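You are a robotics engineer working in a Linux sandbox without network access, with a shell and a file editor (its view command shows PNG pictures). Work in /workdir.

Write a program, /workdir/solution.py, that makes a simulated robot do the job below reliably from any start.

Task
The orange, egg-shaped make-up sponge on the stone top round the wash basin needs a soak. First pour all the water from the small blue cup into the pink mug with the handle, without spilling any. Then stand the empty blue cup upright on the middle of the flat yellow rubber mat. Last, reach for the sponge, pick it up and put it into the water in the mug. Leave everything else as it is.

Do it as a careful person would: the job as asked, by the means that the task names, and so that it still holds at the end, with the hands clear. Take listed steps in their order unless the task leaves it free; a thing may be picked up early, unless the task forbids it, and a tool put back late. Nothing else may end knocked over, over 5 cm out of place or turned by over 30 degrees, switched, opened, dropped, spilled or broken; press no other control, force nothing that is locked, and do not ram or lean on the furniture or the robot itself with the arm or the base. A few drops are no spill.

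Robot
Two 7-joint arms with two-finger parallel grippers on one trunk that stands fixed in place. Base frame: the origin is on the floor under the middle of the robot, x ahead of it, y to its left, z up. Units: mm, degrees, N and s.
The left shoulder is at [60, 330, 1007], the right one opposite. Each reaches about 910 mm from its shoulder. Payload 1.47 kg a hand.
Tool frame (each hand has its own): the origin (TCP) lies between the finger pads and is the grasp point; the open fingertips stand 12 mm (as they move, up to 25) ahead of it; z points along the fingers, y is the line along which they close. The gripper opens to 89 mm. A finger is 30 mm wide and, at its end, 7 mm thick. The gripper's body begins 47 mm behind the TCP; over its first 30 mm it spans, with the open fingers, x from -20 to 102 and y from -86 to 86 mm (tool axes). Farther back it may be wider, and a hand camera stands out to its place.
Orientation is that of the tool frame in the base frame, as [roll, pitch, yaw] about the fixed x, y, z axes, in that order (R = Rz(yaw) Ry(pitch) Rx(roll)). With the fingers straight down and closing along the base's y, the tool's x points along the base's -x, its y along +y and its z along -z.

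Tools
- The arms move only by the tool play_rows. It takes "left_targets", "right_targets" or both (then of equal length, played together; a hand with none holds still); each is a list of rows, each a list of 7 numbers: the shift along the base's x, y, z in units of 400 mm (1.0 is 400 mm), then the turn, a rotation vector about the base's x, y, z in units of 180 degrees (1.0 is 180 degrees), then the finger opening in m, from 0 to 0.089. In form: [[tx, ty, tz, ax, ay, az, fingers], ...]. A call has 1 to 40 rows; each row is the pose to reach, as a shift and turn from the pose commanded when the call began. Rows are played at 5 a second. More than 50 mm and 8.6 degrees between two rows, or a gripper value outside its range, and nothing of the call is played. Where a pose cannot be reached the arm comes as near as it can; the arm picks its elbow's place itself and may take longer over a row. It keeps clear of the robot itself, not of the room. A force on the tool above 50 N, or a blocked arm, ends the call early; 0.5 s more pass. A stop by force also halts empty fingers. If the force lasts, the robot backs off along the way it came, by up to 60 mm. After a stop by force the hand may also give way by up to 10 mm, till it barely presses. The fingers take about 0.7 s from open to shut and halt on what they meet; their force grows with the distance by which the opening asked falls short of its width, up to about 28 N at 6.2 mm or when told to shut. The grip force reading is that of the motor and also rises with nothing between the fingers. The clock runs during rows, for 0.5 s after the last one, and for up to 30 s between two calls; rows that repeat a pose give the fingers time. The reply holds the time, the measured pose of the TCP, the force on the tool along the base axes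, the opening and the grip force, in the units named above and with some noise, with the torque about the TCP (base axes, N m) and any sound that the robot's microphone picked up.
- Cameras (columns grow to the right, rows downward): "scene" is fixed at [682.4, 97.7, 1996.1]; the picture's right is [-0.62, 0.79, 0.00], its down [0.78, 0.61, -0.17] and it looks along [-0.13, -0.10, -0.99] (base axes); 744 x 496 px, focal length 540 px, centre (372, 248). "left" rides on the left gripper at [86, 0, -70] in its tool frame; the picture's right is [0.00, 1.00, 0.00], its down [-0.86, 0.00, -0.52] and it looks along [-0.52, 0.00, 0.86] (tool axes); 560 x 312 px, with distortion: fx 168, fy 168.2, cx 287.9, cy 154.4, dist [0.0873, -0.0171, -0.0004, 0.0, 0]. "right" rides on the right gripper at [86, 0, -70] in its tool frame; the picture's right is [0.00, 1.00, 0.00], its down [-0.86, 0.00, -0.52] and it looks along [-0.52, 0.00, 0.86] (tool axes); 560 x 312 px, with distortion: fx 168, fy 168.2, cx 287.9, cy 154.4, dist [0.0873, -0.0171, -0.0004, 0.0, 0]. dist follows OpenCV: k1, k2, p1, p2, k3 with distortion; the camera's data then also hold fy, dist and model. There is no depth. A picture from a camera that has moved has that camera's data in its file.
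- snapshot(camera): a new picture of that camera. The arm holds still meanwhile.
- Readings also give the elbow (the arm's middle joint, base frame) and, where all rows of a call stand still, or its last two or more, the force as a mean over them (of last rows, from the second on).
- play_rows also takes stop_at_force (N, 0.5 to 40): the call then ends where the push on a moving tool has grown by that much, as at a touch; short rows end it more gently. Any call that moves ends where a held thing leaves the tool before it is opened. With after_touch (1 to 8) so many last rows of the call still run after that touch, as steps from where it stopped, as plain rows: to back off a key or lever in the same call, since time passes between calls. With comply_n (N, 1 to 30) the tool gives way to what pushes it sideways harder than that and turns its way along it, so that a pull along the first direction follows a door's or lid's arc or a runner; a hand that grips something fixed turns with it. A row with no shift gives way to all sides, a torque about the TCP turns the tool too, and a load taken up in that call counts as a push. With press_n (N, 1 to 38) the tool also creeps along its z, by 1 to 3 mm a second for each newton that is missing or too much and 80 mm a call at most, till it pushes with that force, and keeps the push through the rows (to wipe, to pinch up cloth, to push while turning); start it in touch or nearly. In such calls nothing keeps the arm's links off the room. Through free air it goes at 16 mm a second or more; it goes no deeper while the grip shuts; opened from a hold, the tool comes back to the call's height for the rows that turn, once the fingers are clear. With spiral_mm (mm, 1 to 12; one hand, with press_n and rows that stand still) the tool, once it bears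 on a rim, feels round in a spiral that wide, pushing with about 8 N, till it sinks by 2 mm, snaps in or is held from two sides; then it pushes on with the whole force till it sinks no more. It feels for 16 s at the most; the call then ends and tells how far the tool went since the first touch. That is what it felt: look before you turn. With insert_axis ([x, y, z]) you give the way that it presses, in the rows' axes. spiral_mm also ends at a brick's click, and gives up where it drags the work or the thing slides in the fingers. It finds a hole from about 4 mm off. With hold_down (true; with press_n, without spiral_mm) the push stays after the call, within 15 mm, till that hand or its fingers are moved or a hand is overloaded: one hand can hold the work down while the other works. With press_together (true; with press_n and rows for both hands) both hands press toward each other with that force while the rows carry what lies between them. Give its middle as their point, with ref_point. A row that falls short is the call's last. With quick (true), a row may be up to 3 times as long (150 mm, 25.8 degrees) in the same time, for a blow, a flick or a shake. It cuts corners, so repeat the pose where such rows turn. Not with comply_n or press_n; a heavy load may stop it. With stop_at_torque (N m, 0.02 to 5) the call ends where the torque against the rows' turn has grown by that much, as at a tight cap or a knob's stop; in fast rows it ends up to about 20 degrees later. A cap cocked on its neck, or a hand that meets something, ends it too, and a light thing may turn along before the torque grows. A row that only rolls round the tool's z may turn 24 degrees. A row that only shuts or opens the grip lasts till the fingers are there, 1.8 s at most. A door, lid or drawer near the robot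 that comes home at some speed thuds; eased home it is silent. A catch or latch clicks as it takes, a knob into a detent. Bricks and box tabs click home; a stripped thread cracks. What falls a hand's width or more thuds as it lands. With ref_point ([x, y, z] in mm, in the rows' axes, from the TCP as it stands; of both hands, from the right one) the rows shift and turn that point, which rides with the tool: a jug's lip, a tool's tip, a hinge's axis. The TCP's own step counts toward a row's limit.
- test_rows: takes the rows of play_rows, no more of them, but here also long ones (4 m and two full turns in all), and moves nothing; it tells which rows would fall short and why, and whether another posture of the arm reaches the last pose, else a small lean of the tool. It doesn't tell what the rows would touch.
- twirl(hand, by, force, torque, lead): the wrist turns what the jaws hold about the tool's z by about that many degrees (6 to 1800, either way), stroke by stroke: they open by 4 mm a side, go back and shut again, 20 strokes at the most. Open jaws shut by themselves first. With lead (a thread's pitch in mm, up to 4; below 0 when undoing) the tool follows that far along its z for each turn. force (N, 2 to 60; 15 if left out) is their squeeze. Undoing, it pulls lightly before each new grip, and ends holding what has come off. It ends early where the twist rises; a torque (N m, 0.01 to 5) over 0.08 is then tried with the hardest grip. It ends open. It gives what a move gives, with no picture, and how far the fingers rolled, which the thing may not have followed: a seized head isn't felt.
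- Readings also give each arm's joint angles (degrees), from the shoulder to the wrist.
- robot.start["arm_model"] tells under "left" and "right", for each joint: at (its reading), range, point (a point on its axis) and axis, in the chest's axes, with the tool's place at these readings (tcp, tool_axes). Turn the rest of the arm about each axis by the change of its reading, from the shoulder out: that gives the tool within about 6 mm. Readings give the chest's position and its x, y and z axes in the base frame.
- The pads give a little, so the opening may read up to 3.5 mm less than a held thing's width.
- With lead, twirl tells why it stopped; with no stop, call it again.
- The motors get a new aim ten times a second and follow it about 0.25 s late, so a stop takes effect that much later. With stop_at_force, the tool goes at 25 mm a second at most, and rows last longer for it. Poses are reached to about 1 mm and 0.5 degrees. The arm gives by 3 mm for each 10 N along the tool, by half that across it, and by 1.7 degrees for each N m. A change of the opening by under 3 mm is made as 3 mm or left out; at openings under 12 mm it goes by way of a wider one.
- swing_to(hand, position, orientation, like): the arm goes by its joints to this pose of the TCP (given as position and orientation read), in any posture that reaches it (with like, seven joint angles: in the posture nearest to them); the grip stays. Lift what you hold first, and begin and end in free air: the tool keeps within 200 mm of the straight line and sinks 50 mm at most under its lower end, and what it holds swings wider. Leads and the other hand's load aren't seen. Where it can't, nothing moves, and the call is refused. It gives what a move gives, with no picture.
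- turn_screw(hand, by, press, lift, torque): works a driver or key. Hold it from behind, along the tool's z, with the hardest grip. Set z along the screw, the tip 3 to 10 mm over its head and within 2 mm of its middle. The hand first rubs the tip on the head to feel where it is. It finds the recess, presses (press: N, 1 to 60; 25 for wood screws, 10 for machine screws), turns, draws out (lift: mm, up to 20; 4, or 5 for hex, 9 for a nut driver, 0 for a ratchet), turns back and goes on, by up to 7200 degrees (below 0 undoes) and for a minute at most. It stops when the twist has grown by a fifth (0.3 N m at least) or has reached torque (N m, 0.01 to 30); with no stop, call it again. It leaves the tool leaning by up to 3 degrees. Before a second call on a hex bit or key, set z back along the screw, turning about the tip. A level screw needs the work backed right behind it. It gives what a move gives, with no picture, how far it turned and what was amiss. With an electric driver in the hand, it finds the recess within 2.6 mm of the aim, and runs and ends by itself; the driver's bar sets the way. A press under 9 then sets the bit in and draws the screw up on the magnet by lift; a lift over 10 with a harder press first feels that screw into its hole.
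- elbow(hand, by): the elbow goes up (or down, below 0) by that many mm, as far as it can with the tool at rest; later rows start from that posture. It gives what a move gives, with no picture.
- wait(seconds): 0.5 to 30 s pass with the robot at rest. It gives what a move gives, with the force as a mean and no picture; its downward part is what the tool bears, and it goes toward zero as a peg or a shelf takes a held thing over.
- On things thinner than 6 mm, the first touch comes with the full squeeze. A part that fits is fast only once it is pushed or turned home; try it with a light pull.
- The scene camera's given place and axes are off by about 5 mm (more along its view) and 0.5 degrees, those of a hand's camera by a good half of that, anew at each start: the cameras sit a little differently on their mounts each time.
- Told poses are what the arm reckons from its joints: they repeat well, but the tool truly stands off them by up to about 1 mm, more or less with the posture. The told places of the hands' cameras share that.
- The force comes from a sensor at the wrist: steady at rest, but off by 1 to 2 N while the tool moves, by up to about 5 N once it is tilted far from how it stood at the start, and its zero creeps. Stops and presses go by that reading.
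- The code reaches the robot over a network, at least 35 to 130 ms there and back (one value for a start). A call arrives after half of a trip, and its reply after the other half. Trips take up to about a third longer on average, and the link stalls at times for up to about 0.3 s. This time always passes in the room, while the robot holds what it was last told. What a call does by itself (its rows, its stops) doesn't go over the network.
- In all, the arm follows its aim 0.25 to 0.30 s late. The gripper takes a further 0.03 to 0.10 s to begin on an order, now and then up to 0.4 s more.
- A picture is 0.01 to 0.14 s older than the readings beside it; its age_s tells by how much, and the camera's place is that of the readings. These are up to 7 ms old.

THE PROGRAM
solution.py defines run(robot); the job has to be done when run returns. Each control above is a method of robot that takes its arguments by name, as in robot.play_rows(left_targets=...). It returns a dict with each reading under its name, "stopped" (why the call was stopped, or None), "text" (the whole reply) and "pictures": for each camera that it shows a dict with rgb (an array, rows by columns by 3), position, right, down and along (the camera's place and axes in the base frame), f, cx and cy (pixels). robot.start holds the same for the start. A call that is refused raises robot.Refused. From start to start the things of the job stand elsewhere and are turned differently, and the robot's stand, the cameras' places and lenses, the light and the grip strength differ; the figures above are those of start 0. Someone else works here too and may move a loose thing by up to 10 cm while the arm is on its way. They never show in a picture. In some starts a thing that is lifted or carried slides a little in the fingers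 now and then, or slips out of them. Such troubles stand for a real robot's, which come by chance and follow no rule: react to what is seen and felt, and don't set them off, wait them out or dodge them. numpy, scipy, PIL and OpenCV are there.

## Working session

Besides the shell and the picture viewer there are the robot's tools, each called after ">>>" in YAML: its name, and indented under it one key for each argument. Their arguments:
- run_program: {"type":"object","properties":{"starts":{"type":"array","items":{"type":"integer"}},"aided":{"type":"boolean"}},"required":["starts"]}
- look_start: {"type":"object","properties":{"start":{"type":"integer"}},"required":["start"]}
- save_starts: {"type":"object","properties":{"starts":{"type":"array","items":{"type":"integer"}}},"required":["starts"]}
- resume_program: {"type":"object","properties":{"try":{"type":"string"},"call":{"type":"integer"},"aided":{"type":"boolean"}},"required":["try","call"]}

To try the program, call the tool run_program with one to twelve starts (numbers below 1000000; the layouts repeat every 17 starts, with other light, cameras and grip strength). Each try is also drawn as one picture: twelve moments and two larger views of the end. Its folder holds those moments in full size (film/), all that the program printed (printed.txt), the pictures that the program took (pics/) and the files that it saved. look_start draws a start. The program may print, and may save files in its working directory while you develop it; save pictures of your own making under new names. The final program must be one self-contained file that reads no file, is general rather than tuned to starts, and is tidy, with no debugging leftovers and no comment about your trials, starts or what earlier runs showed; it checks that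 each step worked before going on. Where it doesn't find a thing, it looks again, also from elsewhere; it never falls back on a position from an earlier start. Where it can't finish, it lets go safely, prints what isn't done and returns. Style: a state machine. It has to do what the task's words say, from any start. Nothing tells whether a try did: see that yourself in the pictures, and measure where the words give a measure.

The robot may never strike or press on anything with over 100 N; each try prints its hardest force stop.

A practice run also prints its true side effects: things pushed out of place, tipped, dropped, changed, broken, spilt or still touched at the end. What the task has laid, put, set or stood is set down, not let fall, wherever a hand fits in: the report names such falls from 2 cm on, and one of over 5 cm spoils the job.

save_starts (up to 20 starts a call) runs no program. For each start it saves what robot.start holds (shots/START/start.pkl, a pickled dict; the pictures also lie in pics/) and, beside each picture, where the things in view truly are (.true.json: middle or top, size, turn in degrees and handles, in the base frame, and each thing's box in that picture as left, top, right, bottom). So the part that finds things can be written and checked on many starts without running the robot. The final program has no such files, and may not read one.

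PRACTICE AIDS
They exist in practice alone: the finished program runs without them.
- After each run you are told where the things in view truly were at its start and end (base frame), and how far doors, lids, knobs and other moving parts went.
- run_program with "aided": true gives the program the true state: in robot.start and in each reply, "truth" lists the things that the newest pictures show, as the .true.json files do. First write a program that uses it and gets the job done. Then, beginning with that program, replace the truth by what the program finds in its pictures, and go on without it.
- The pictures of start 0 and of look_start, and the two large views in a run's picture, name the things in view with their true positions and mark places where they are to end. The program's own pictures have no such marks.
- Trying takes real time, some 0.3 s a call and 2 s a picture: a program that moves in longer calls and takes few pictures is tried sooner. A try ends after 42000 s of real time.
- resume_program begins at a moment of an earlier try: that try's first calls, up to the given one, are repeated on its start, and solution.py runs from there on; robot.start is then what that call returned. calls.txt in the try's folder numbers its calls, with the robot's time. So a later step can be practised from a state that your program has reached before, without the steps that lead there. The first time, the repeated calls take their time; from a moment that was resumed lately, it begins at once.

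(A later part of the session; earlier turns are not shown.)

>>> run_program:
  starts: [4027,4028,4029,4030,4031,4032]
  aided: false

```text
start 4027: the program ran to its end; ended at 124 s after 71 calls; force stops 0; side effects: none; picture: runs/029_start4027/film.png
truly, at the start (base frame, mm): dosing cup middle [571.0, -172.0, 834.0], turned -106.0 degrees; pink tooth mug middle [594.0, 224.0, 862.0], turned 71.0 degrees; silicone soap mat middle [576.0, -410.0, 806.0], turned 175.0 degrees; make-up sponge middle [733.0, 286.0, 821.0]
truly, at the end (base frame, mm): dosing cup middle [577.0, -412.0, 838.0], turned -148.0 degrees; pink tooth mug middle [594.0, 223.0, 862.0], turned 71.0 degrees; silicone soap mat middle [576.0, -410.0, 806.0], turned 175.0 degrees; make-up sponge middle [595.0, 195.0, 828.0]; face mask sachet middle [572.0, -578.0, 878.0], turned 180.0 degrees; face mask sachet middle [575.0, -587.0, 879.0], turned 180.0 degrees; serum cap middle [665.0, -560.0, 937.0], turned -65.0 degrees; face towel middle [675.0, -454.0, 1428.0], its own corners [[567.0, -542.0, 1338.0], [788.0, -380.0, 1352.0], [778.0, -376.0, 1303.0], [567.0, -535.0, 1317.0]], 9% lying open
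truly, parts that move: switch box cover turns from 0 (shut) to 120 (open) degrees: -0 at the start, -0 to -0 on the way, -0 at the end; vanity left door turns from 0 (shut) to 100 (open) degrees: 0 at the start, 0 to 0 on the way, 0 at the end; basin tap lever turns from 0 (shut) to 25 (open) degrees: -0 at the start, -0 to -0 on the way, -0 at the end
done: pour the water into the mug
done: stand the cup on the mat
done: put the sponge into the mug

start 4028: the program ran to its end; ended at 133 s after 80 calls; force stops 0; side effects: none; picture: runs/029_start4028/film.png
truly, at the start (base frame, mm): dosing cup middle [572.0, 11.0, 834.0], turned 61.0 degrees; pink tooth mug middle [559.0, 175.0, 862.0], turned -166.0 degrees; silicone soap mat middle [590.0, -300.0, 806.0], turned -90.0 degrees; make-up sponge middle [702.0, 318.0, 821.0]
truly, at the end (base frame, mm): dosing cup middle [596.0, -301.0, 838.0], turned 38.0 degrees; pink tooth mug middle [559.0, 175.0, 862.0], turned -166.0 degrees; silicone soap mat middle [590.0, -300.0, 806.0], turned -90.0 degrees; make-up sponge middle [578.0, 184.0, 831.0]; switch box cover middle [685.0, -454.0, 1219.0], turned to -0.0 degrees (shut 0.0, open 120.0); face mask sachet middle [572.0, -478.0, 878.0], turned 180.0 degrees; face mask sachet middle [575.0, -487.0, 879.0], turned 180.0 degrees; serum cap middle [665.0, -460.0, 937.0], turned -65.0 degrees; serum bottle middle [665.0, -460.0, 871.0], turned -65.0 degrees; hair oil cap middle [732.0, -473.0, 954.0], turned -80.0 degrees; face towel middle [675.0, -354.0, 1428.0], its own corners [[567.0, -442.0, 1338.0], [788.0, -280.0, 1352.0], [778.0, -276.0, 1303.0], [567.0, -435.0, 1317.0]], 9% lying open; eye drop box middle [710.0, -427.0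, 835.0], turned -65.0 degrees
truly, parts that move: switch box cover turns from 0 (shut) to 120 (open) degrees: -0 at the start, -0 to -0 on the way, -0 at the end; vanity left door turns from 0 (shut) to 100 (open) degrees: 0 at the start, 0 to 0 on the way, 0 at the end; basin tap lever turns from 0 (shut) to 25 (open) degrees: -0 at the start, -0 to -0 on the way, -0 at the end
pour: there is water left in the cup
stand_cup: the cup doesn't stand on the middle of the mat
done: pour the water into the mug
done: stand the cup on the mat
done: put the sponge into the mug

start 4029: the program ran to its end; ended at 129 s after 89 calls; force stops 0; side effects: none; picture: runs/029_start4029/film.png
truly, at the start (base frame, mm): dosing cup middle [566.0, -34.0, 834.0], turned -104.0 degrees; pink tooth mug middle [579.0, 220.0, 862.0], turned 135.0 degrees; silicone soap mat middle [637.0, -341.0, 806.0], turned 90.0 degrees; make-up sponge middle [697.0, 348.0, 821.0]
truly, at the end (base frame, mm): dosing cup middle [632.0, -340.0, 838.0], turned -144.0 degrees; pink tooth mug middle [579.0, 220.0, 862.0], turned 135.0 degrees; silicone soap mat middle [637.0, -341.0, 806.0], turned 90.0 degrees; make-up sponge middle [583.0, 210.0, 828.0]; face mask sachet middle [572.0, -528.0, 878.0], turned 180.0 degrees; face towel middle [675.0, -404.0, 1428.0], its own corners [[567.0, -492.0, 1338.0], [788.0, -330.0, 1352.0], [778.0, -326.0, 1303.0], [567.0, -485.0, 1317.0]], 9% lying open
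truly, parts that move: switch box cover turns from 0 (shut) to 120 (open) degrees: -0 at the start, -0 to -0 on the way, -0 at the end; vanity left door turns from 0 (shut) to 100 (open) degrees: 0 at the start, 0 to 0 on the way, 0 at the end; basin tap lever turns from 0 (shut) to 25 (open) degrees: -0 at the start, -0 to -0 on the way, -0 at the end
done: pour the water into the mug
done: stand the cup on the mat
done: put the sponge into the mug

start 4030: the program ran to its end; ended at 140 s after 90 calls; force stops 0; side effects: none; picture: runs/029_start4030/film.png
truly, at the start (base frame, mm): dosing cup middle [566.0, -88.0, 834.0], turned -179.0 degrees; pink tooth mug middle [671.0, 196.0, 862.0], turned -124.0 degrees; silicone soap mat middle [590.0, -400.0, 806.0], turned -90.0 degrees; make-up sponge middle [859.0, 277.0, 821.0]
truly, at the end (base frame, mm): dosing cup middle [588.0, -400.0, 838.0], turned 150.0 degrees; pink tooth mug middle [670.0, 196.0, 862.0], turned -125.0 degrees; silicone soap mat middle [590.0, -400.0, 806.0], turned -90.0 degrees; make-up sponge middle [682.0, 206.0, 830.0]; switch box cover middle [685.0, -554.0, 1219.0], turned to -0.0 degrees (shut 0.0, open 120.0); face mask sachet middle [572.0, -578.0, 878.0], turned -180.0 degrees; face mask sachet middle [575.0, -587.0, 879.0], turned -180.0 degrees; serum cap middle [665.0, -560.0, 937.0], turned -65.0 degrees; face towel middle [675.0, -454.0, 1428.0], its own corners [[567.0, -542.0, 1338.0], [788.0, -380.0, 1352.0], [778.0, -376.0, 1303.0], [567.0, -535.0, 1317.0]], 9% lying open
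truly, parts that move: switch box cover turns from 0 (shut) to 120 (open) degrees: -0 at the start, -0 to -0 on the way, -0 at the end; vanity left door turns from 0 (shut) to 100 (open) degrees: 0 at the start, 0 to 0 on the way, 0 at the end; basin tap lever turns from 0 (shut) to 25 (open) degrees: -0 at the start, -0 to -0 on the way, -0 at the end
done: pour the water into the mug
done: stand the cup on the mat
done: put the sponge into the mug

start 4031: the program ran to its end; ended at 148 s after 93 calls; force stops 0; side effects: none; picture: runs/029_start4031/film.png
truly, at the start (base frame, mm): dosing cup middle [565.0, -3.0, 834.0], turned -40.0 degrees; pink tooth mug middle [630.0, 340.0, 862.0], turned -180.0 degrees; silicone soap mat middle [590.0, -350.0, 806.0], turned -90.0 degrees; make-up sponge middle [780.0, 393.0, 821.0]
truly, at the end (base frame, mm): dosing cup middle [587.0, -349.0, 838.0], turned -74.0 degrees; pink tooth mug middle [630.0, 340.0, 862.0], turned -180.0 degrees; silicone soap mat middle [590.0, -350.0, 806.0], turned -90.0 degrees; make-up sponge middle [653.0, 333.0, 828.0]; face mask sachet middle [572.0, -528.0, 878.0], turned -180.0 degrees; face mask sachet middle [575.0, -537.0, 879.0], turned -180.0 degrees; serum cap middle [665.0, -510.0, 937.0], turned -65.0 degrees; serum bottle middle [665.0, -510.0, 871.0], turned -65.0 degrees; face towel middle [675.0, -404.0, 1428.0], its own corners [[567.0, -492.0, 1338.0], [788.0, -330.0, 1352.0], [778.0, -326.0, 1303.0], [567.0, -485.0, 1317.0]], 9% lying open; hair oil cap middle [732.0, -523.0, 954.0], turned -80.0 degrees
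truly, parts that move: switch box cover turns from 0 (shut) to 120 (open) degrees: -0 at the start, -0 to -0 on the way, -0 at the end; vanity left door turns from 0 (shut) to 100 (open) degrees: 0 at the start, 0 to 0 on the way, 0 at the end; basin tap lever turns from 0 (shut) to 25 (open) degrees: -0 at the start, -0 to -0 on the way, -0 at the end
done: pour the water into the mug
done: stand the cup on the mat
done: put the sponge into the mug

start 4032: the program ran to its end; ended at 106 s after 65 calls; force stops 0; side effects: none; picture: runs/029_start4032/film.png
truly, at the start (base frame, mm): dosing cup middle [727.0, -378.0, 834.0], turned 81.0 degrees; pink tooth mug middle [551.0, -92.0, 862.0], turned 76.0 degrees; silicone soap mat middle [590.0, -400.0, 806.0], turned -90.0 degrees; make-up sponge middle [780.0, 348.0, 821.0]
truly, at the end (base frame, mm): dosing cup middle [591.0, -402.0, 838.0], turned 65.0 degrees; pink tooth mug middle [551.0, -92.0, 862.0], turned 76.0 degrees; silicone soap mat middle [590.0, -400.0, 806.0], turned -90.0 degrees; make-up sponge middle [542.0, -116.0, 831.0]; face mask sachet middle [572.0, -578.0, 878.0], turned -180.0 degrees; face mask sachet middle [575.0, -587.0, 879.0], turned -180.0 degrees; serum cap middle [665.0, -560.0, 937.0], turned -65.0 degrees; face towel middle [675.0, -454.0, 1428.0], its own corners [[567.0, -542.0, 1338.0], [788.0, -380.0, 1352.0], [778.0, -376.0, 1303.0], [567.0, -535.0, 1317.0]], 9% lying open
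truly, parts that move: switch box cover turns from 0 (shut) to 120 (open) degrees: -0 at the start, -0 to -0 on the way, -0 at the end; basin tap lever turns from 0 (shut) to 25 (open) degrees: -0 at the start, -0 to -0 on the way, -0 at the end
done: pour the water into the mug
done: stand the cup on the mat
done: put the sponge into the mug
```

```bash
cd /workdir && ls runs/029_start4028 runs/029_start4028/pics && cat runs/029_start4028/printed.txt && cut -c1-220 runs/029_start4028/calls.txt
```

```text
runs/029_start4028:
calls.txt
film
film.png
pics
printed.txt
solution.py

runs/029_start4028/pics:
000_left.json
000_left.png
000_right.json
000_right.png
000_scene.json
000_scene.png
004_scene.json
004_scene.png
007_right.json
007_right.png
009_right.json
009_right.png
011_right.json
011_right.png
015_right.json
015_right.png
017_right.json
017_right.png
020_right.json
020_right.png
021_right.json
021_right.png
024_scene.json
024_scene.png
025_right.json
025_right.png
031_right.json
031_right.png
034_right.json
034_right.png
035_right.json
035_right.png
039_scene.json
039_scene.png
040_right.json
040_right.png
046_right.json
046_right.png
048_right.json
048_right.png
050_right.json
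050_right.png
052_right.json
052_right.png
055_right.json
055_right.png
056_scene.json
056_scene.png
061_right.json
061_right.png
067_scene.json
067_scene.png
069_left.json
069_left.png
073_left.json
073_left.png
075_left.json
075_left.png
079_left.json
079_left.png
081_left.json
081_left.png
082_left.json
082_left.png
091_left.json
091_left.png
093_left.json
093_left.png
098_scene.json
098_scene.png
pour: there is water left in the cup
stand_cup: the cup doesn't stand on the middle of the mat
done: pour the water into the mug
done: stand the cup on the mat
done: put the sponge into the mug
1 3.7 s swing_to
2 7.2 s swing_to
3 7.3 s snapshot
4 15.1 s swing_to
5 15.2 s snapshot
6 17.1 s play_rows
7 17.2 s snapshot
8 19.8 s play_rows
9 19.9 s snapshot
10 21.6 s play_rows
11 23.1 s play_rows
12 23.2 s snapshot
13 24.6 s play_rows
14 24.7 s snapshot
15 27.0 s play_rows
16 27.1 s snapshot
17 27.3 s snapshot
18 30.8 s play_rows
19 30.9 s test_rows
20 31.0 s snapshot
21 31.2 s snapshot
22 36.7 s play_rows
23 40.4 s wait
24 45.6 s play_rows
25 45.7 s snapshot
26 47.4 s wait
27 49.4 s play_rows
28 49.5 s snapshot
29 49.7 s snapshot
30 53.3 s play_rows
31 53.4 s test_rows
32 53.5 s snapshot
33 53.7 s snapshot
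34 59.0 s play_rows
35 62.6 s wait
36 67.9 s play_rows
37 68.2 s snapshot
38 72.9 s play_rows
39 73.0 s snapshot
40 73.2 s snapshot
41 77.7 s play_rows
42 77.8 s snapshot
43 78.9 s play_rows
44 79.0 s snapshot
45 79.1 s snapshot
46 81.1 s play_rows
47 82.8 s play_rows
48 84.6 s play_rows
49 84.7 s snapshot
50 86.4 s wait
51 88.4 s play_rows
52 89.7 s play_rows
53 93.2 s swing_to
54 93.3 s snapshot
55 95.9 s swing_to
56 96.0 s snapshot
57 97.5 s play_rows
58 101.9 s play_rows
59 102.0 s snapshot
60 104.3 s play_rows
61 104.4 s snapshot
62 106.1 s play_rows
63 108.2 s play_rows
64 108.3 s snapshot
65 112.0 s play_rows
66 112.0 s snapshot
67 112.2 s snapshot
68 113.5 s play_rows
69 118.0 s play_rows
70 119.4 s play_rows
71 120.7 s wait
72 122.2 s play_rows
73 124.4 s play_rows
74 124.5 s snapshot
75 127.0 s play_rows
76 127.1 s snapshot
77 128.2 s play_rows
78 130.0 s play_rows
79 132.5 s swing_to
80 132.6 s snapshot
```

View /workdir/runs/029_start4028/film.png

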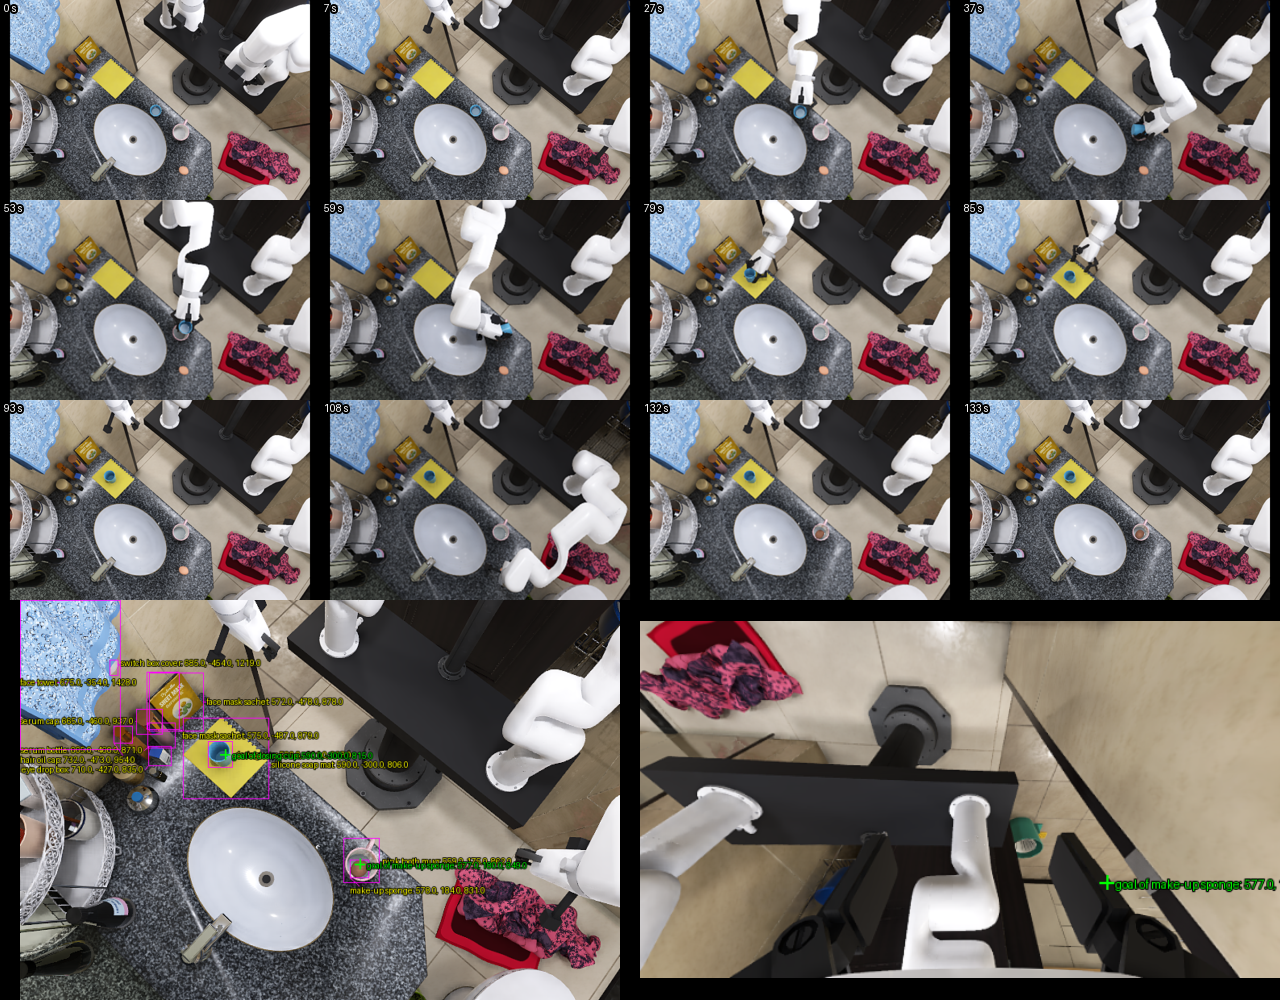

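```bash
cd /workdir && sed -n 1,420p solution.py
```

```text
"""Pour the blue cup into the pink mug, stand the cup on the yellow mat, soak the sponge.

The scene camera finds the things roughly and the hand cameras find them exactly, each
time just before a hand acts on them. Lengths are in mm, angles in degrees.
"""
import itertools
from collections import Counter, namedtuple
from contextlib import suppress

import cv2
import numpy as np
from scipy.optimize import least_squares
from scipy.spatial.transform import Rotation

TOP = 804.0                                  # height of the stone top
AREA = ((450.0, 1100.0), (-620.0, 540.0))    # x and y that are searched, short of the mirror
UP = np.array([0.0, 0.0, 1.0])

Pose = namedtuple("Pose", "point axes")


# ---------------------------------------------------------------- geometry

def turn(vector):
    """Rotation matrix of a rotation vector in degrees."""
    return Rotation.from_rotvec(vector, degrees=True).as_matrix()


def turn_between(first, second):
    """Rotation vector in degrees that takes the first axes to the second."""
    return Rotation.from_matrix(second @ first.T).as_rotvec(degrees=True)


def level(heading):
    """Horizontal unit vector(s) with this heading."""
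    angle = np.radians(heading)
    return np.stack([np.cos(angle), np.sin(angle), np.zeros_like(angle)], -1)


def heading_of(vector):
    return np.degrees(np.arctan2(vector[..., 1], vector[..., 0]))


def apart(first, second):
    """Horizontal distance between two points."""
    return float(np.hypot(*(first - second)[:2]))


def at_height(point, height):
    return np.array([point[0], point[1], height])


def tool_axes(heading, pitch):
    """Fingers pointing this far below the horizontal, closing level, the camera on top."""
    return turn(UP * heading) @ turn([0, 90 + pitch, 0]) @ turn(UP * 180)


def compose(frame, pose):
    """A pose that is given in a frame, told in that frame's parent."""
    return Pose(frame.point + frame.axes @ pose.point, frame.axes @ pose.axes)


def carrier(wanted, held):
    """The tool pose that brings a thing, held so in the tool frame, to the wanted pose."""
    axes = wanted.axes @ held.axes.T
    return Pose(wanted.point - axes @ held.point, axes)


def backed(pose, distance, rise=0.0):
    """The pose drawn back along the fingers and then raised."""
    return Pose(pose.point - distance * pose.axes[:, 2] + rise * UP, pose.axes)


def lifted(pose, height):
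    """The pose raised to this height, if it is lower."""
    return Pose(at_height(pose.point, max(height, pose.point[2])), pose.axes)


def span(first, second):
    """Distance and angle between two poses."""
    return np.array([np.linalg.norm(second.point - first.point),
                     np.linalg.norm(turn_between(first.axes, second.axes))])


def between(first, second, shares):
    """Poses at these shares of the straight way from one pose to another."""
    shift, swing = second.point - first.point, turn_between(first.axes, second.axes)
    return [Pose(first.point + k * shift, turn(k * swing) @ first.axes) for k in shares]


# ---------------------------------------------------------------- vision

Colour = namedtuple("Colour", "hue hue_width faintest strongest glare")
Place = namedtuple("Place", "point yaw score")   # point: the middle of the thing's foot


def ramp(values, zero, one):
    return np.clip((values - zero) / (one - zero), 0, 1)


def grid_over_top(step, height, margin=0):
    x, y = np.meshgrid(*(np.arange(low + margin, high - margin, step) for low, high in AREA))
    return np.stack([x, y, np.full_like(x, height)], -1)


class View:
    """A picture with its camera model, white-balanced on the grey top."""

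    def __init__(self, picture, eye_shift=0.0):
        self.eye = np.array(picture["position"], float) + eye_shift
        self.axes = np.array([picture[key] for key in ("right", "down", "along")], float)
        self.focal = np.array([picture["f"], picture.get("fy", picture["f"])], float)
        self.centre = np.array([picture["cx"], picture["cy"]], float) - 0.5
        self.lens = np.array(picture.get("dist", [0] * 5), float)
        rgb = cv2.GaussianBlur(np.asarray(picture["rgb"], np.float32), (0, 0), 0.7)
        self.hue, self.saturation, self.value = cv2.split(
            cv2.cvtColor(rgb / self._colour_cast(rgb), cv2.COLOR_RGB2HSV))
        self.saturation = np.where(       # overexposure pales tints and leaves white no cast
            rgb.min(2) > 215, np.minimum(1.5 * self.saturation, np.ptp(rgb, axis=2) / 85),
            self.saturation)
        self.glare = ramp(rgb[..., 0], 240, 250)

    def _colour_cast(self, rgb):
        smooth = cv2.GaussianBlur(rgb, (0, 0), 2)
        grey = self.sample(smooth, grid_over_top(8, TOP, margin=70)).reshape(-1, 3)
        grey = grey[(grey.min(1) > np.maximum(30, 0.55 * grey.max(1))) & (grey.max(1) < 245)]
        if len(grey) < 50:
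            return np.ones(3, np.float32)
        return np.median(grey / grey[:, 1:2], axis=0).astype(np.float32)

    def pixels(self, points):
        """Where points lie in the picture; outside it if the lens can't show them."""
        local = (points - self.eye) @ self.axes.T
        flat = local[..., :2] / np.maximum(local[..., 2:], 1e-3)
        square = np.sum(flat ** 2, -1, keepdims=True)
        k1, k2, _, _, k3 = self.lens
        bent = flat * (1 + square * (k1 + square * (k2 + square * k3)))
        return np.where(square < 4.5, self.centre + self.focal * bent, -100)

    def sample(self, image, points):
        """The image's values at a table of points (rows, columns, xyz); 0 outside it."""
        return cv2.remap(image, self.pixels(points).astype(np.float32), None, cv2.INTER_LINEAR)

    def _tint(self, colour):
        """Whether each pixel may have this colour. Overexposed red shifts towards yellow."""
        off = (self.hue - colour.hue + 180) % 360 - 180
        off = np.maximum(-off, off - colour.glare * self.glare)
        return (ramp(off, 1.4 * colour.hue_width, colour.hue_width) * ramp(self.value, 20, 40)
                * ramp(self.saturation, colour.strongest + 0.1, colour.strongest))

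    def mask(self, colour):
        """How surely each pixel has this colour, from 0 to 1."""
        return self._tint(colour) * ramp(self.saturation, 0.6 * colour.faintest, colour.faintest)

    def chroma(self, colour):
        """How much of this colour each pixel has: blur doesn't shift this image's edges."""
        return self._tint(colour) * self.saturation * self.value

    def find(self, thing, base=TOP, near=None, within=160, hidden=0.0):
        """The best match of the thing's outline, standing at this height, or None.

        With hidden, that share more of the outline than usual may be out of sight.
        """
        mask = self.mask(thing.colour)
        grid = grid_over_top(3, base + thing.height / 2)
        patches = (self.sample(mask, grid) > 0.5).astype(np.uint8)
        _, _, stats, middles = cv2.connectedComponentsWithStats(patches)
        seeds = [at_height(grid[int(row), int(column)], base)
                 for size, (column, row) in sorted(zip(stats[1:, 4], middles[1:].tolist()))
                 if size >= thing.least_patch]
        if near is not None:
            seeds = [seed for seed in seeds if apart(seed, near) < within + 60]
        places = [self._match(mask, thing, seed) for seed in seeds[-12:]]
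        places = [place for place in places if place.score >= thing.least_score * (1 - hidden)
                  and (near is None or apart(place.point, near) < within)]
        if not places:
            return None
        point, yaw, score = max(places, key=lambda place: place.score)

        def outline(change):
            shifted = point[None] + [*change[:2], 0]
            edge, outward = thing.outline(shifted, yaw + change[2:], self.eye)
            return edge[0], outward[0]

        change = self.fit_edges(self.chroma(thing.colour), outline, np.zeros(3), [20, 20, 30])
        return Place(point + [*change[:2], 0], yaw + change[2], score)

    def _match(self, mask, thing, seed):
        """Slide and turn the outline round the seed till it encloses the most colour."""
        shifts = np.linspace(-thing.span, thing.span, thing.trials)
        trials = np.array(list(itertools.product(shifts, shifts, thing.yaws)))
        points = seed + trials * [1, 1, 0]
        scores = self._scores(mask, thing, points, trials[:, 2])
        best = np.argmax(scores)
        return Place(points[best], trials[best, 2], float(scores[best]))

    def _scores(self, mask, thing, points, yaws):
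        """For each place, how much more colour lies just inside the outline than outside."""
        gap = max(3.0, 1.8 * np.linalg.norm(points.mean(0) - self.eye) / self.focal[0])
        edge, outward = thing.outline(points, yaws, self.eye)
        return np.mean(self.sample(mask, edge - min(gap, thing.border) * outward)
                       - self.sample(mask, edge + max(gap, thing.border) * outward), 1)

    def score(self, thing, place):
        """How well the thing's outline matches at this place."""
        mask = self.mask(thing.colour)
        return float(self._scores(mask, thing, place.point[None], np.array([place.yaw]))[0])

    def fit_edges(self, image, outline, guess, leeway, reaches=(9, 6, 4, 4)):
        """The values, near the guess, for which outline(values) lies where the image falls off."""
        values = np.array(guess, float)
        for reach in reaches:
            edge, outward = outline(values)
            offsets = np.linspace(-reach, reach, 41)
            profile = self.sample(image, edge[:, None] + offsets[:, None] * outward[:, None])
            fall = profile[:, :-6] - profile[:, 6:]
            weight = ramp(fall.max(1), 0, np.percentile(fall.max(1), 60) + 1e-3)
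            target = self.pixels(edge + offsets[fall.argmax(1) + 3, None] * outward)
            across = self.pixels(edge + outward) - self.pixels(edge)
            across /= np.linalg.norm(across, axis=1, keepdims=True) + 1e-9

            def misfit(trial):
                miss = np.sum((self.pixels(outline(trial)[0]) - target) * across, 1)
                return np.r_[weight * miss, (trial - guess) / leeway]

            values = least_squares(misfit, values, loss="cauchy", f_scale=1.5, max_nfev=15).x
        return values


class Vessel:
    """A tapered cup or mug; with a bore, its inside has another colour than its rim."""

    span, trials, yaws, least_patch = 60, 35, [0.0], 12

    def __init__(self, name, colour, radius, foot, height, least_score, bore=None):
        self.name, self.colour, self.least_score = name, colour, least_score
        self.radius, self.foot, self.height, self.bore = radius, foot, height, bore
        self.border = 5.0 if bore is None else (radius - bore) / 2

    def radius_at(self, share):
        return self.foot + (self.radius - self.foot) * share

    def outline(self, points, _, eye):
        """For each place, the edges that the eye sees and their outward directions."""
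        away = points - eye
        cone = self.radius_at(-away[:, 2:] / self.height)
        side = np.degrees(np.arccos(np.clip(-cone / np.hypot(away[:, :1], away[:, 1:2]), -1, 1)))
        wall = np.linspace(0.15, 0.9, 6)
        wall_shows = side < 150
        wall_angles = np.where(wall_shows, side, 160 * wall)
        wall_shares = np.where(wall_shows, wall, 1)
        angles = np.hstack([side * np.linspace(-1, 1, 28), wall_angles, -wall_angles,
                            180 + (180 - side) * np.linspace(-0.8, 0.8, 6)])
        shares = np.hstack([np.ones((len(points), 28)), wall_shares, wall_shares,
                            np.where(side < 180, np.zeros(6), 1)])[..., None]
        outward = level(heading_of(away)[:, None] + angles)
        edge = points[:, None] + outward * self.radius_at(shares) + UP * self.height * shares
        if self.bore is None:
            return edge, outward
        inward = np.broadcast_to(level(np.arange(0, 360, 12.0)), (len(points), 30, 3))
        mouth = points[:, None] + UP * self.height - self.bore * inward
        return np.hstack([edge, mouth]), np.hstack([outward, inward])


class Mat:
    name, colour = "yellow mat", Colour(50, 9, 0.45, 0.8, 10)
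    size, height = np.array([190.0, 150.0]), 4.0
    span, trials, yaws, border = 56, 15, np.arange(0, 180, 6.0), 8
    least_patch, least_score = 400, 0.45

    def outline(self, points, yaws, _):
        along = np.linspace(-0.9, 0.9, 14)
        outward = np.repeat([[1, 0], [-1, 0], [0, 1], [0, -1]], len(along), 0)
        edge = (outward + outward[:, ::-1] * np.tile(along, 4)[:, None]) * self.size / 2
        axes = np.stack([level(yaws), level(yaws + 90)], 1)
        return points[:, None] + UP * self.height + edge @ axes, outward @ axes

    def covers(self, place, point):
        sides = level(place.yaw + np.array([0, 90]))
        return np.all(np.abs(sides @ (point - place.point)) < self.size / 2)


class Sponge:
    name, colour = "sponge", Colour(22, 8, 0.3, 0.65, 30)
    half_axes, height = np.array([25.5, 20.5, 19.0]), 34.0
    span, trials, yaws, border = 15, 11, np.arange(0, 180, 15.0), 4
    least_patch, least_score = 30, 0.55

    def outline(self, points, yaws, eye):
        middle = points + UP * self.height / 2
        axes = np.stack([level(yaws), level(yaws + 90), np.broadcast_to(UP, points.shape)], 1)
        sight = np.einsum("nij,nj->ni", axes, eye - middle) / self.half_axes
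        across = np.cross(sight, [1, 0, 0])
        frame = np.stack([across, np.cross(sight, across)], 1)
        frame /= np.linalg.norm(frame, axis=2, keepdims=True)
        edge = (level(np.arange(0, 360, 10.0))[:, :2] @ frame * self.half_axes) @ axes
        return middle[:, None] + edge, edge / np.linalg.norm(edge, axis=2, keepdims=True)


CUP = Vessel("blue cup", Colour(186, 21, 0.38, 1.0, 0), 30.0, 23.5, 60.0, 0.45)
MUG = Vessel("pink mug", Colour(3, 18, 0.14, 0.33, 0), 40.0, 37.0, 115.0, 0.35, bore=35.0)
MAT = Mat()
SPONGE = Sponge()


def handle_heading(view, mug):
    """Which way the mug's handle points, or None if it doesn't stand out."""
    headings, mask = np.arange(0, 360, 6.0), view.mask(MUG.colour)
    bars = mug + UP * (MUG.height - 15) + level(headings)[:, None] * np.linspace(50, 72, 6)[:, None]
    aside = 14 * level(headings + 90)[:, None]
    scores = np.mean(view.sample(mask, bars) - np.maximum(view.sample(mask, bars + aside),
                                                          view.sample(mask, bars - aside)), 1)
    return headings[np.argmax(scores)] if scores.max() > 0.3 else None


def finger_outline(opening):
    """Edges of the two open fingertips as the hand camera sees them, in the tool frame."""
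    corners = np.array([[15, 8.9, -12], [15, 7.5, 10.3], [15, 0, 10.3], [-14, 0, 9.9],
                        [-14.3, 0, -14]]) + [0, opening / 2, 0]
    counts = (8, 3, 7, 8)
    edge = np.vstack([np.linspace(first, second, count + 2)[1:-1]
                      for first, second, count in zip(corners, corners[1:], counts)])
    outward = np.repeat([[0, 1, 0], [0, 0, 1], [0, -1, 0], [0, -1, 0]], counts, 0)
    return np.vstack([edge, edge * [1, -1, 1]]), np.vstack([outward, outward * [1, -1, 1]])


def camera_offset(view, brightness, tool, opening):
    """How far a hand camera sits from its told place (tool frame), by the dark open fingers."""
    edge, outward = finger_outline(opening)
    edge, outward = tool.point + edge @ tool.axes.T, outward @ tool.axes.T
    shifts = np.array(list(itertools.product(np.arange(-12, 13, 2.0), repeat=3)))
    trials, light = edge - shifts[:, None], np.log(brightness + 5)
    contrast = view.sample(light, trials + 2 * outward) - view.sample(light, trials - 2 * outward)
    guess = shifts[np.argmax(np.clip(contrast, -0.5, 0.5).mean(1))]
    shift = view.fit_edges(-brightness, lambda shift: (edge - shift, outward), guess, 20,
                           reaches=(3, 2.5, 2.5))
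    return shift @ tool.axes


def cup_in_hand(view, tool, expected):
    """The held cup's pose in the tool frame (its point: the rim's middle), or None.

    Seen almost along its axis, the rim tells where the cup has slid to, but not how it leans.
    """
    outward = level(np.arange(0, 360, 6.0)) @ (tool.axes @ expected.axes).T

    def outline(point):
        return tool.point + tool.axes @ point + CUP.radius * outward, outward

    chroma, mask = view.chroma(CUP.colour), view.mask(CUP.colour)
    for slide in ([0, 0, 0], [0, 0, -20], [0, 0, 20], [15, 0, 0]):
        point = view.fit_edges(chroma, outline, expected.point + expected.axes @ slide, [20, 5, 20],
                               reaches=(16, 12, 8, 4, 4))
        inside, outside = view.sample(mask, outline(point)[0] + [[[-3]], [[3]]] * outward)
        if np.mean(inside - outside) > 0.6:
            return Pose(point, expected.axes)
    return None


def water_shows(view, rim):
    """Whether water greys the far wall of the held cup, just above its bottom."""
    heights = np.linspace(8, 14, 5)[:, None, None]
    wall = (level(np.linspace(-50, 50, 15)) * (CUP.radius_at(heights / CUP.height) - 2)
            + UP * (heights - CUP.height))
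    return np.median(view.sample(view.saturation, rim.point + wall @ rim.axes.T)) < 0.5


def share_with_colour(view, colour, middle, radius):
    """How much of a ball round this point, as the view sees it, has the colour."""
    disc = np.linspace(0.2, 1, 5)[:, None, None] * level(np.arange(0, 360, 15.0))
    return float(view.sample(view.mask(colour), middle + radius * disc @ view.axes).mean())


# ---------------------------------------------------------------- arms

OPEN = 89.0
CAMERA = np.array([86.0, 0.0, -70.0])   # of a hand, in its tool frame
REST_HEADING = {"left": 20.0, "right": 3.0}


class Setback(Exception):
    """A step went wrong and may be tried again."""


class Chain:
    """An arm's kinematics, to foresee whether and how it follows a path."""

    ELBOW_BEND = (39, 177)      # neither stretched nor folded up
    ELBOW_LEAST = (-15, -430)   # x and y: there are walls behind the robot and on its right

    def __init__(self, start, hand):
        model = start["arm_model"][hand]
        chest = Pose(np.array(start["chest position"]), np.array(start["chest axes"]).T)
        self.zero = np.radians(model["at"])
        self.limits = np.radians(np.array(model["range"]) + [4, -4]).T
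        self.limits[:, 3] = np.radians(self.ELBOW_BEND)
        self.points = chest.point + np.array(model["point"]) @ chest.axes.T
        self.axes = np.array(model["axis"]) @ chest.axes.T
        self.axes /= np.linalg.norm(self.axes, axis=1, keepdims=True)
        self.tool = compose(chest, Pose(np.array(model["tcp"]), np.array(model["tool_axes"]).T))

    def forward(self, joints):
        """The tool's pose, and a point on and the axis of each joint."""
        turns = Rotation.from_rotvec(self.axes * (joints - self.zero)[:, None]).as_matrix()
        link, points, axes = Pose(np.zeros(3), np.eye(3)), [], []
        for point, axis, rotation in zip(self.points, self.axes, turns):
            points.append(link.point + link.axes @ point)
            axes.append(link.axes @ axis)
            link = compose(link, Pose(point - rotation @ point, rotation))
        return compose(link, self.tool), np.array(points), np.array(axes)

    def step_to(self, pose, joints):
        """Joints that reach a nearby pose with the least motion, or None."""
        low = np.minimum(self.limits[0], joints - 0.01)
        high = np.maximum(self.limits[1], joints + 0.01)
        for _ in range(8):
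            tool, points, axes = self.forward(joints)
            error = np.r_[(pose.point - tool.point) / 300,
                          np.radians(turn_between(tool.axes, pose.axes))]
            if np.linalg.norm(error) < 2e-3:
```

```bash
cd /workdir && sed -n 420,800p solution.py
```

```text
            if np.linalg.norm(error) < 2e-3:
                in_range = np.all((low < joints) & (joints < high))
                return joints if in_range and np.all(points[3, :2] > self.ELBOW_LEAST) else None
            jacobian = np.hstack([np.cross(axes, tool.point - points) / 300, axes]).T
            joints = joints + jacobian.T @ np.linalg.solve(
                jacobian @ jacobian.T + 1e-3 * np.eye(6), error)
        return None

    def follow(self, joints, waypoints):
        """The joints at each waypoint of a path of straight legs, or None if it can't be done."""
        pose, postures = self.forward(joints)[0], []
        for waypoint in waypoints:
            count = int(np.max(span(pose, waypoint) / [35, 9])) + 1
            for pose in between(pose, waypoint, np.arange(1, count + 1) / count):
                before, joints = joints, self.step_to(pose, joints)
                if joints is None or np.abs(joints - before).max() > np.radians(30):
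                    return None
            postures.append(joints)
        return np.array(postures)

    def plain_posture(self, pose):
        """Joints for a pose that points away from the shoulder: elbow up, nothing twisted."""
        heading = heading_of(pose.point - self.points[0]) * self.axes[0, 2]
        pitch = np.degrees(np.arctan2(-pose.axes[2, 2], pose.axes[2, 0]))
        postures = self.follow(np.radians([heading, 15, 0, 125, 0, pitch - 50, 0]), [pose])
        return None if postures is None else postures[-1]


class Arm:
    """One arm with its gripper and camera."""

    def __init__(self, robot, hand):
        self.robot, self.hand = robot, hand
        self.readings = dict(robot.start)
        self.chain = Chain(robot.start, hand)
        self.shoulder = self.chain.points[0]
        self.rest = self.pointing(REST_HEADING[hand], 330, 1120, 100)
        self.command = min(OPEN, self.opening)
        self.brightest, self.camera_shift = 0, np.zeros(3)
        self._calibrate(robot.start["pictures"].get(hand))

    def _call(self, control, **arguments):
        reply = control(**arguments)
        self.readings.update(reply)
        return reply

    def _reading(self, name):
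        return self.readings[f"{self.hand}_{name}"]

    @property
    def pose(self):
        axes = Rotation.from_euler("xyz", self._reading("orientation"), degrees=True).as_matrix()
        return Pose(np.array(self._reading("position"), float), axes)

    @property
    def joints(self):
        return np.radians(self._reading("joint angles"))

    @property
    def opening(self):
        return self._reading("opening")

    @property
    def squeeze(self):
        return self._reading("grasp_force")

    def heading_to(self, point):
        return float(heading_of(point - self.shoulder))

    def pointing(self, heading, reach, height, pitch):
        """A pose this far from the shoulder, with the fingers heading away from it."""
        point = at_height(self.shoulder + reach * level(heading), height)
        return Pose(point, tool_axes(heading, pitch))

    def can_follow(self, path):
        return self.chain.follow(self.joints, path) is not None

    def above(self, pose, height):
        """The pose lifted to this height, then others for where that is out of reach.

        A hand that points down may lean; one that lies flatter, as with the cup, may shift.
        """
        heading, top = self.heading_to(pose.point), lifted(pose, height)
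        if pose.axes[2, 2] < -0.7:
            return [Pose(top.point, turn(lean * level(heading - 90)) @ top.axes)
                    for lean in (0, 20, 40, -20)]
        return [Pose(top.point + shift * level(heading), top.axes) for shift in (0, -40, 40, -90)]

    def risen(self, height):
        goals = self.above(self.pose, height)
        return next((goal for goal in goals if self.can_follow([goal])), goals[0])

    def _targets(self, poses):
        start = self.pose
        rows = [[*map(float, (pose.point - start.point) / 400),
                 *map(float, turn_between(start.axes, pose.axes) / 180), self.command / 1000]
                for pose in poses]
        return {f"{self.hand}_targets": rows}

    def can_play(self, poses):
        return "every row is in reach" in self.robot.test_rows(**self._targets(poses))["text"]

    def play(self, poses, **options):
        """Play poses as rows. Tells whether a touch that was asked for ended them."""
        for first in range(0, len(poses), 40):
            part = poses[first:first + 40]
            stopped = self._call(self.robot.play_rows, **self._targets(part), **options)["stopped"]
            if stopped and "stop_at_force" in options and "force" in stopped:
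                return True
            if stopped:
                raise Setback(stopped)
            if np.any(span(self.pose, part[-1]) > [8, 5]):
                raise Setback(f"the {self.hand} hand fell short of its aim")
        return False

    def move(self, *waypoints, speed=200.0, rate=38.0, **options):
        """Go through waypoints in straight legs, easing in and out of each."""
        poses, pose = [], self.pose
        for waypoint in waypoints:
            extent = span(pose, waypoint)
            if np.any(extent > 0.5):
                count = max(2, int(np.ceil(2.5 * np.pi * np.max(extent / [speed, rate]))))
                shares = (1 - np.cos(np.pi * np.arange(1, count + 1) / count)) / 2
                poses += between(pose, waypoint, shares)
                pose = waypoint
        return self.play(poses, **options)

    def rise(self, height):
        self.move(self.risen(height))

    def grip(self, opening):
        self.command = opening
        self.play([self.pose] * 3)

    def wait(self, seconds):
        self._call(self.robot.wait, seconds=seconds)

    def swing(self, pose):
        """Go by the joints, through free air, to a plain posture."""
        posture = self.chain.plain_posture(pose)
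        if posture is None:
            raise Setback(f"the {self.hand} arm has no posture for its aim")
        if np.abs(posture - self.joints).max() > np.radians(3):
            angles = Rotation.from_matrix(pose.axes).as_euler("xyz", degrees=True)
            reply = self._call(self.robot.swing_to, hand=self.hand, position=pose.point.tolist(),
                               orientation=angles.tolist(), like=np.degrees(posture).tolist())
            if reply["stopped"]:
                raise Setback(reply["stopped"])

    def look(self):
        picture = self._call(self.robot.snapshot, camera=self.hand)["pictures"][self.hand]
        self._calibrate(picture)
        return View(picture, self.pose.axes @ self.camera_shift)

    def _calibrate(self, picture):
        """Every new background behind the fully open fingers makes their outline plainer."""
        if picture is not None and self.opening > OPEN - 1.5:
            view = View(picture)
            self.brightest = np.maximum(self.brightest, view.value)
            self.camera_shift = camera_offset(view, self.brightest, self.pose, self.opening)


# ---------------------------------------------------------------- planning

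RIM = TOP + MUG.height
CARRY_HEIGHT = RIM + 50      # of the TCP: whatever the hand holds then clears the mug
HANDLE_REACH = 80.0          # from the mug's axis
SWERVES = (0, 15, -15, 30, -30, 45, -45, 60, -60)

CUP_PITCH = 25.0
CUP_GRIP_HEIGHT = 31.0
CUP_SQUEEZED = 36.0          # well under its width, so the squeeze lasts if the tapered cup rises
CUP_AS_TAKEN = Pose(tool_axes(0, CUP_PITCH).T @ UP * (CUP.height - CUP_GRIP_HEIGHT),
                    tool_axes(0, CUP_PITCH).T)

SPONGE_OPENING, SPONGE_SQUEEZED = 60.0, 24.0
SPONGE_AHEAD = 13.0          # of the TCP, so that it is held near the fingertips
RELEASES = ((34, 39), (6, 47), (-3, 60))   # depth of the fingertips in the mug, opening that fits


def tip_reach(opening):
    """How far the fingertips stand ahead of the TCP."""
    return float(np.interp(opening, [0, 30, 55, OPEN], [25, 23.5, 20, 12]))


def section_points(*sections):
    """Points round rectangles, each given by its half sides along x and y and by its z."""
    return np.array([(width * x, reach * y, z) for width, reach, z in sections
                     for x in (-1, 1) for y in (-1, 0, 1)])


def finger_points(opening):
    """Points on the outside of the fingers, in the tool frame."""
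    half, tip = opening / 2, tip_reach(opening)
    return section_points((15, half + 7, tip), (15, half + 13, tip - 20), (10, half + 17, tip - 46))


def gripper_points(opening):
    """Points on the outside of the fingers, the body and the camera, in the tool frame."""
    half, tip = opening / 2, tip_reach(opening)
    body = section_points((12, half + 33, tip - 61), (20, min(half + 50, 86), tip - 68),
                          (38, 52, -60), (38, 52, -100))
    camera = [(x, y, -68) for x in (60, 82, 104) for y in (-13, 13)]
    back = [(-55, y, -85) for y in (-30, 0, 30)]
    return np.vstack([finger_points(opening), body, camera, back])


def clearance(poses, opening, middle, radius, height):
    """The gripper's least distance, over these poses, from an upright cylinder."""
    shape = gripper_points(opening)
    points = np.vstack([pose.point + shape @ pose.axes.T for pose in poses])
    sideways = np.linalg.norm(points[:, :2] - middle[:2], axis=1) - radius
    return float(np.maximum(sideways, points[:, 2] - height).min())


def crowding(pose, opening, mug):
    """A cost for coming in to this pose near the mug; infinite if that would touch it.

    The mug's yaw is its handle's heading; where that is unknown, all sides are shunned.
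    """
    way_in = [backed(pose, distance) for distance in (0, 25, 50, 75, 110)]
    room = clearance(way_in, opening, mug.point, MUG.radius, RIM)
    if mug.yaw is None:
        intrusion = 6 - clearance(way_in, opening, mug.point, HANDLE_REACH, RIM - 8)
    else:
        handle = mug.point + (HANDLE_REACH - 22) * level(mug.yaw)
        room = min(room, clearance(way_in, opening, handle, 22, RIM - 8))
        intrusion = 14 - room
    return np.inf if room < 6 else 3 * max(0, intrusion)


def cup_poses(arm, foot, held, mug):
    """Tool poses at which the held cup stands upright on this point, the best first."""
    rim, heading = foot + UP * CUP.height, arm.heading_to(foot)
    poses = [carrier(Pose(rim, turn(UP * (heading + swerve))), held) for swerve in SWERVES]
    costs = [abs(swerve) + crowding(pose, OPEN, mug) for swerve, pose in zip(SWERVES, poses)]
    return [poses[i] for i in np.argsort(costs, kind="stable") if np.isfinite(costs[i])]


def sponge_width(sponge, closing):
    """The sponge's width along the line on which the fingers close."""
    axes = np.array([level(sponge.yaw), level(sponge.yaw + 90), UP])
    return 2 * float(np.linalg.norm(SPONGE.half_axes * (axes @ closing)))


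def sponge_poses(arm, sponge, mug):
    """Tool poses that take the sponge, the best first: upright and across its waist."""
    middle, heading = sponge.point + UP * SPONGE.height / 2, arm.heading_to(sponge.point)
    leans = [np.zeros(3)] + [tilt * level(heading - 90 + swerve) for tilt in (12, 24, 36, 48, 60)
                             for swerve in (0, 20, -20, 40, -40, 90, -90, 180)]
    options = []
    for lean, twist in itertools.product(leans, range(0, 360, 15)):
        axes = turn(lean) @ tool_axes(sponge.yaw + twist, 90)
        slope = np.degrees(np.arcsin(abs(axes[2, 1])))
        point = middle - SPONGE_AHEAD * axes[:, 2]
        lowest = min((point + gripper_points(opening) @ axes.T)[:, 2].min()
                     for opening in (SPONGE_OPENING, SPONGE_SQUEEZED))
        pose = backed(Pose(point, axes), max(0, TOP + 3 - lowest) / -axes[2, 2])
        shortfall = np.linalg.norm(pose.point - point)
        if slope > 22 or shortfall > 7:
            continue
        roll = abs((sponge.yaw + twist - heading + 180) % 360 - 180)
        cost = (0.4 * np.linalg.norm(lean) + slope + 3 * shortfall + 0.05 * roll
                + 6 * (sponge_width(sponge, axes[:, 1]) - 2 * SPONGE.half_axes[1])
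                + crowding(pose, SPONGE_OPENING, mug))
        options.append((cost, pose))
    return [pose for cost, pose in sorted(options, key=lambda pair: pair[0]) if np.isfinite(cost)]


class Pour:
    """A way to tip the cup over the mug.

    The water leaves between the fingers, a little to one side (spout), and the hand turns
    about the vertical meanwhile (sweep), which keeps the wrist away from its pole.
    """

    START, END = 5.0, 108.0           # tilts of the cup
    STRIDE = 5.0                      # of the tilt, for each row
    BEYOND = ([55, 75], [10, 6])      # by tilt: how far the lip stands past the mug's axis
    GAP = ([10, 40], [20, 9])         # by tilt: how high the cup and the fingers pass over the rim

    def __init__(self, mug, held, heading, spout, sweep):
        self.mug, self.held = mug, held
        self.heading, self.spout, self.sweep = heading, spout, sweep

    def pose(self, tilt):
        heading = self.heading + self.sweep * tilt
        axes = turn(UP * heading) @ turn(tilt * level(self.spout + 90))
        outward = axes @ level(self.spout)
        lip = self.mug + np.interp(tilt, *self.BEYOND) * level(heading + self.spout)
        tool = carrier(Pose(lip - CUP.radius * outward, axes), self.held)
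        heel = lip - (CUP.radius - CUP.foot) * outward - CUP.height * axes[:, 2]
        fingers = tool.point + finger_points(2 * CUP.radius) @ tool.axes.T
        lowest = min(lip[2], heel[2], fingers[:, 2].min())
        return backed(tool, 0, RIM + np.interp(tilt, *self.GAP) - lowest)

    def poses(self):
        """One even motion that eases in: a slow stream runs down the cup's outside."""
        tilts, stride = [self.START], 0.0
        while tilts[-1] < self.END:
            stride = min(self.STRIDE, stride + 1.4)
            tilts.append(min(self.END, tilts[-1] + stride))
        return [self.pose(tilt) for tilt in tilts]


def plan_pours(arm, joints, mug, held):
    """The pours that the arm can follow from this posture, each with its cost, the best first.

    The cost is how much faster than the cup a joint has to turn; it counts less before the
    water flows.
    """
    tilts, options = np.linspace(Pour.START, Pour.END, 15), []
    weights = np.where(tilts[1:] > 42, 1, 0.6) / np.diff(tilts)
    for spout, side, swerve, sweep in itertools.product((28, 40), (1, -1), range(-20, 31, 10),
                                                        np.linspace(0, 0.6, 7)):
        pour = Pour(mug, held, arm.heading_to(mug) + side * swerve, side * spout, side * sweep)
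        postures = arm.chain.follow(joints, map(pour.pose, tilts))
        if postures is not None:
            strides = np.degrees(np.abs(np.diff(postures, axis=0))).max(1)
            options.append((np.max(strides * weights) + 0.03 * (spout - 28) + 0.6 * sweep, pour))
    return sorted((option for option in options if option[0] < 2.8), key=lambda option: option[0])

# ---------------------------------------------------------------- the job

STEPS = ("pour the water into the mug", "stand the cup on the mat", "put the sponge into the mug")
POURED, STOOD, SOAKED = STEPS
STANDOFF = 70.0        # along the fingers, for the last look before a grasp
HOVER = 20.0           # of the cup over its place, for the last look before it is set down
CENTRED = 10.0         # how near the mat's middle the cup is to stand
SWING_HEIGHT = 1000.0
MUG_VIEWS = ((-80, -105), (-80, 105), (-130, -70))    # see Job.carrying_poses
MAT_VIEWS = ((-100, 195), (-60, 210), (-140, 170))
SEARCH_HEADINGS = (-5, 10, -35, 35)    # of the left and the right arm in turn
TRIES = 5              # setbacks in one state before the job is given up


class Job:
    """The state machine: each state acts, checks what it did and returns the next state."""

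    def __init__(self, robot):
        self.robot = robot
        self.arms = self.left, self.right = Arm(robot, "left"), Arm(robot, "right")
        self.arm = self.right       # the arm at work
        self.holding = None         # the thing in its fingers
        self.held = CUP_AS_TAKEN    # how the cup sits in them
        self.places = {}            # the best knowledge of where the things are
        self.overhead = {}          # where the scene camera saw them last
        self.done = set()
        self.visits, self.setbacks = Counter(), Counter()   # of each state

    def run(self):
        state = self.begin
        while state is not None:
            self.visits[state] += 1
            try:
                state = state()
            except (Setback, self.robot.Refused) as trouble:
                print(f"{state.__name__}: {trouble}")
                self.setbacks[state] += 1
                state = None if self.setbacks[state] >= TRIES else self.recover
            if self.visits[state] >= 4 * TRIES:
                state = None
        self.finish()

    def in_turn(self, *choices):
        """The first choice, and another one after each setback."""
        return choices[sum(self.setbacks.values()) % len(choices)]

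    # ------------------------------------------------------------ states

    def begin(self):
        for arm in self.arms:
            arm.swing(arm.rest)
        return self.choose

    def choose(self):
        """With both hands empty and at rest, pick the next step and the arm for it."""
        scene = self.scene()
        mug, mat, cup = (self.locate(thing, scene) for thing in (MUG, MAT, CUP))
        if POURED not in self.done:
            self.arm = self.pouring_arm(cup.point, mug.point, mat.point)
```

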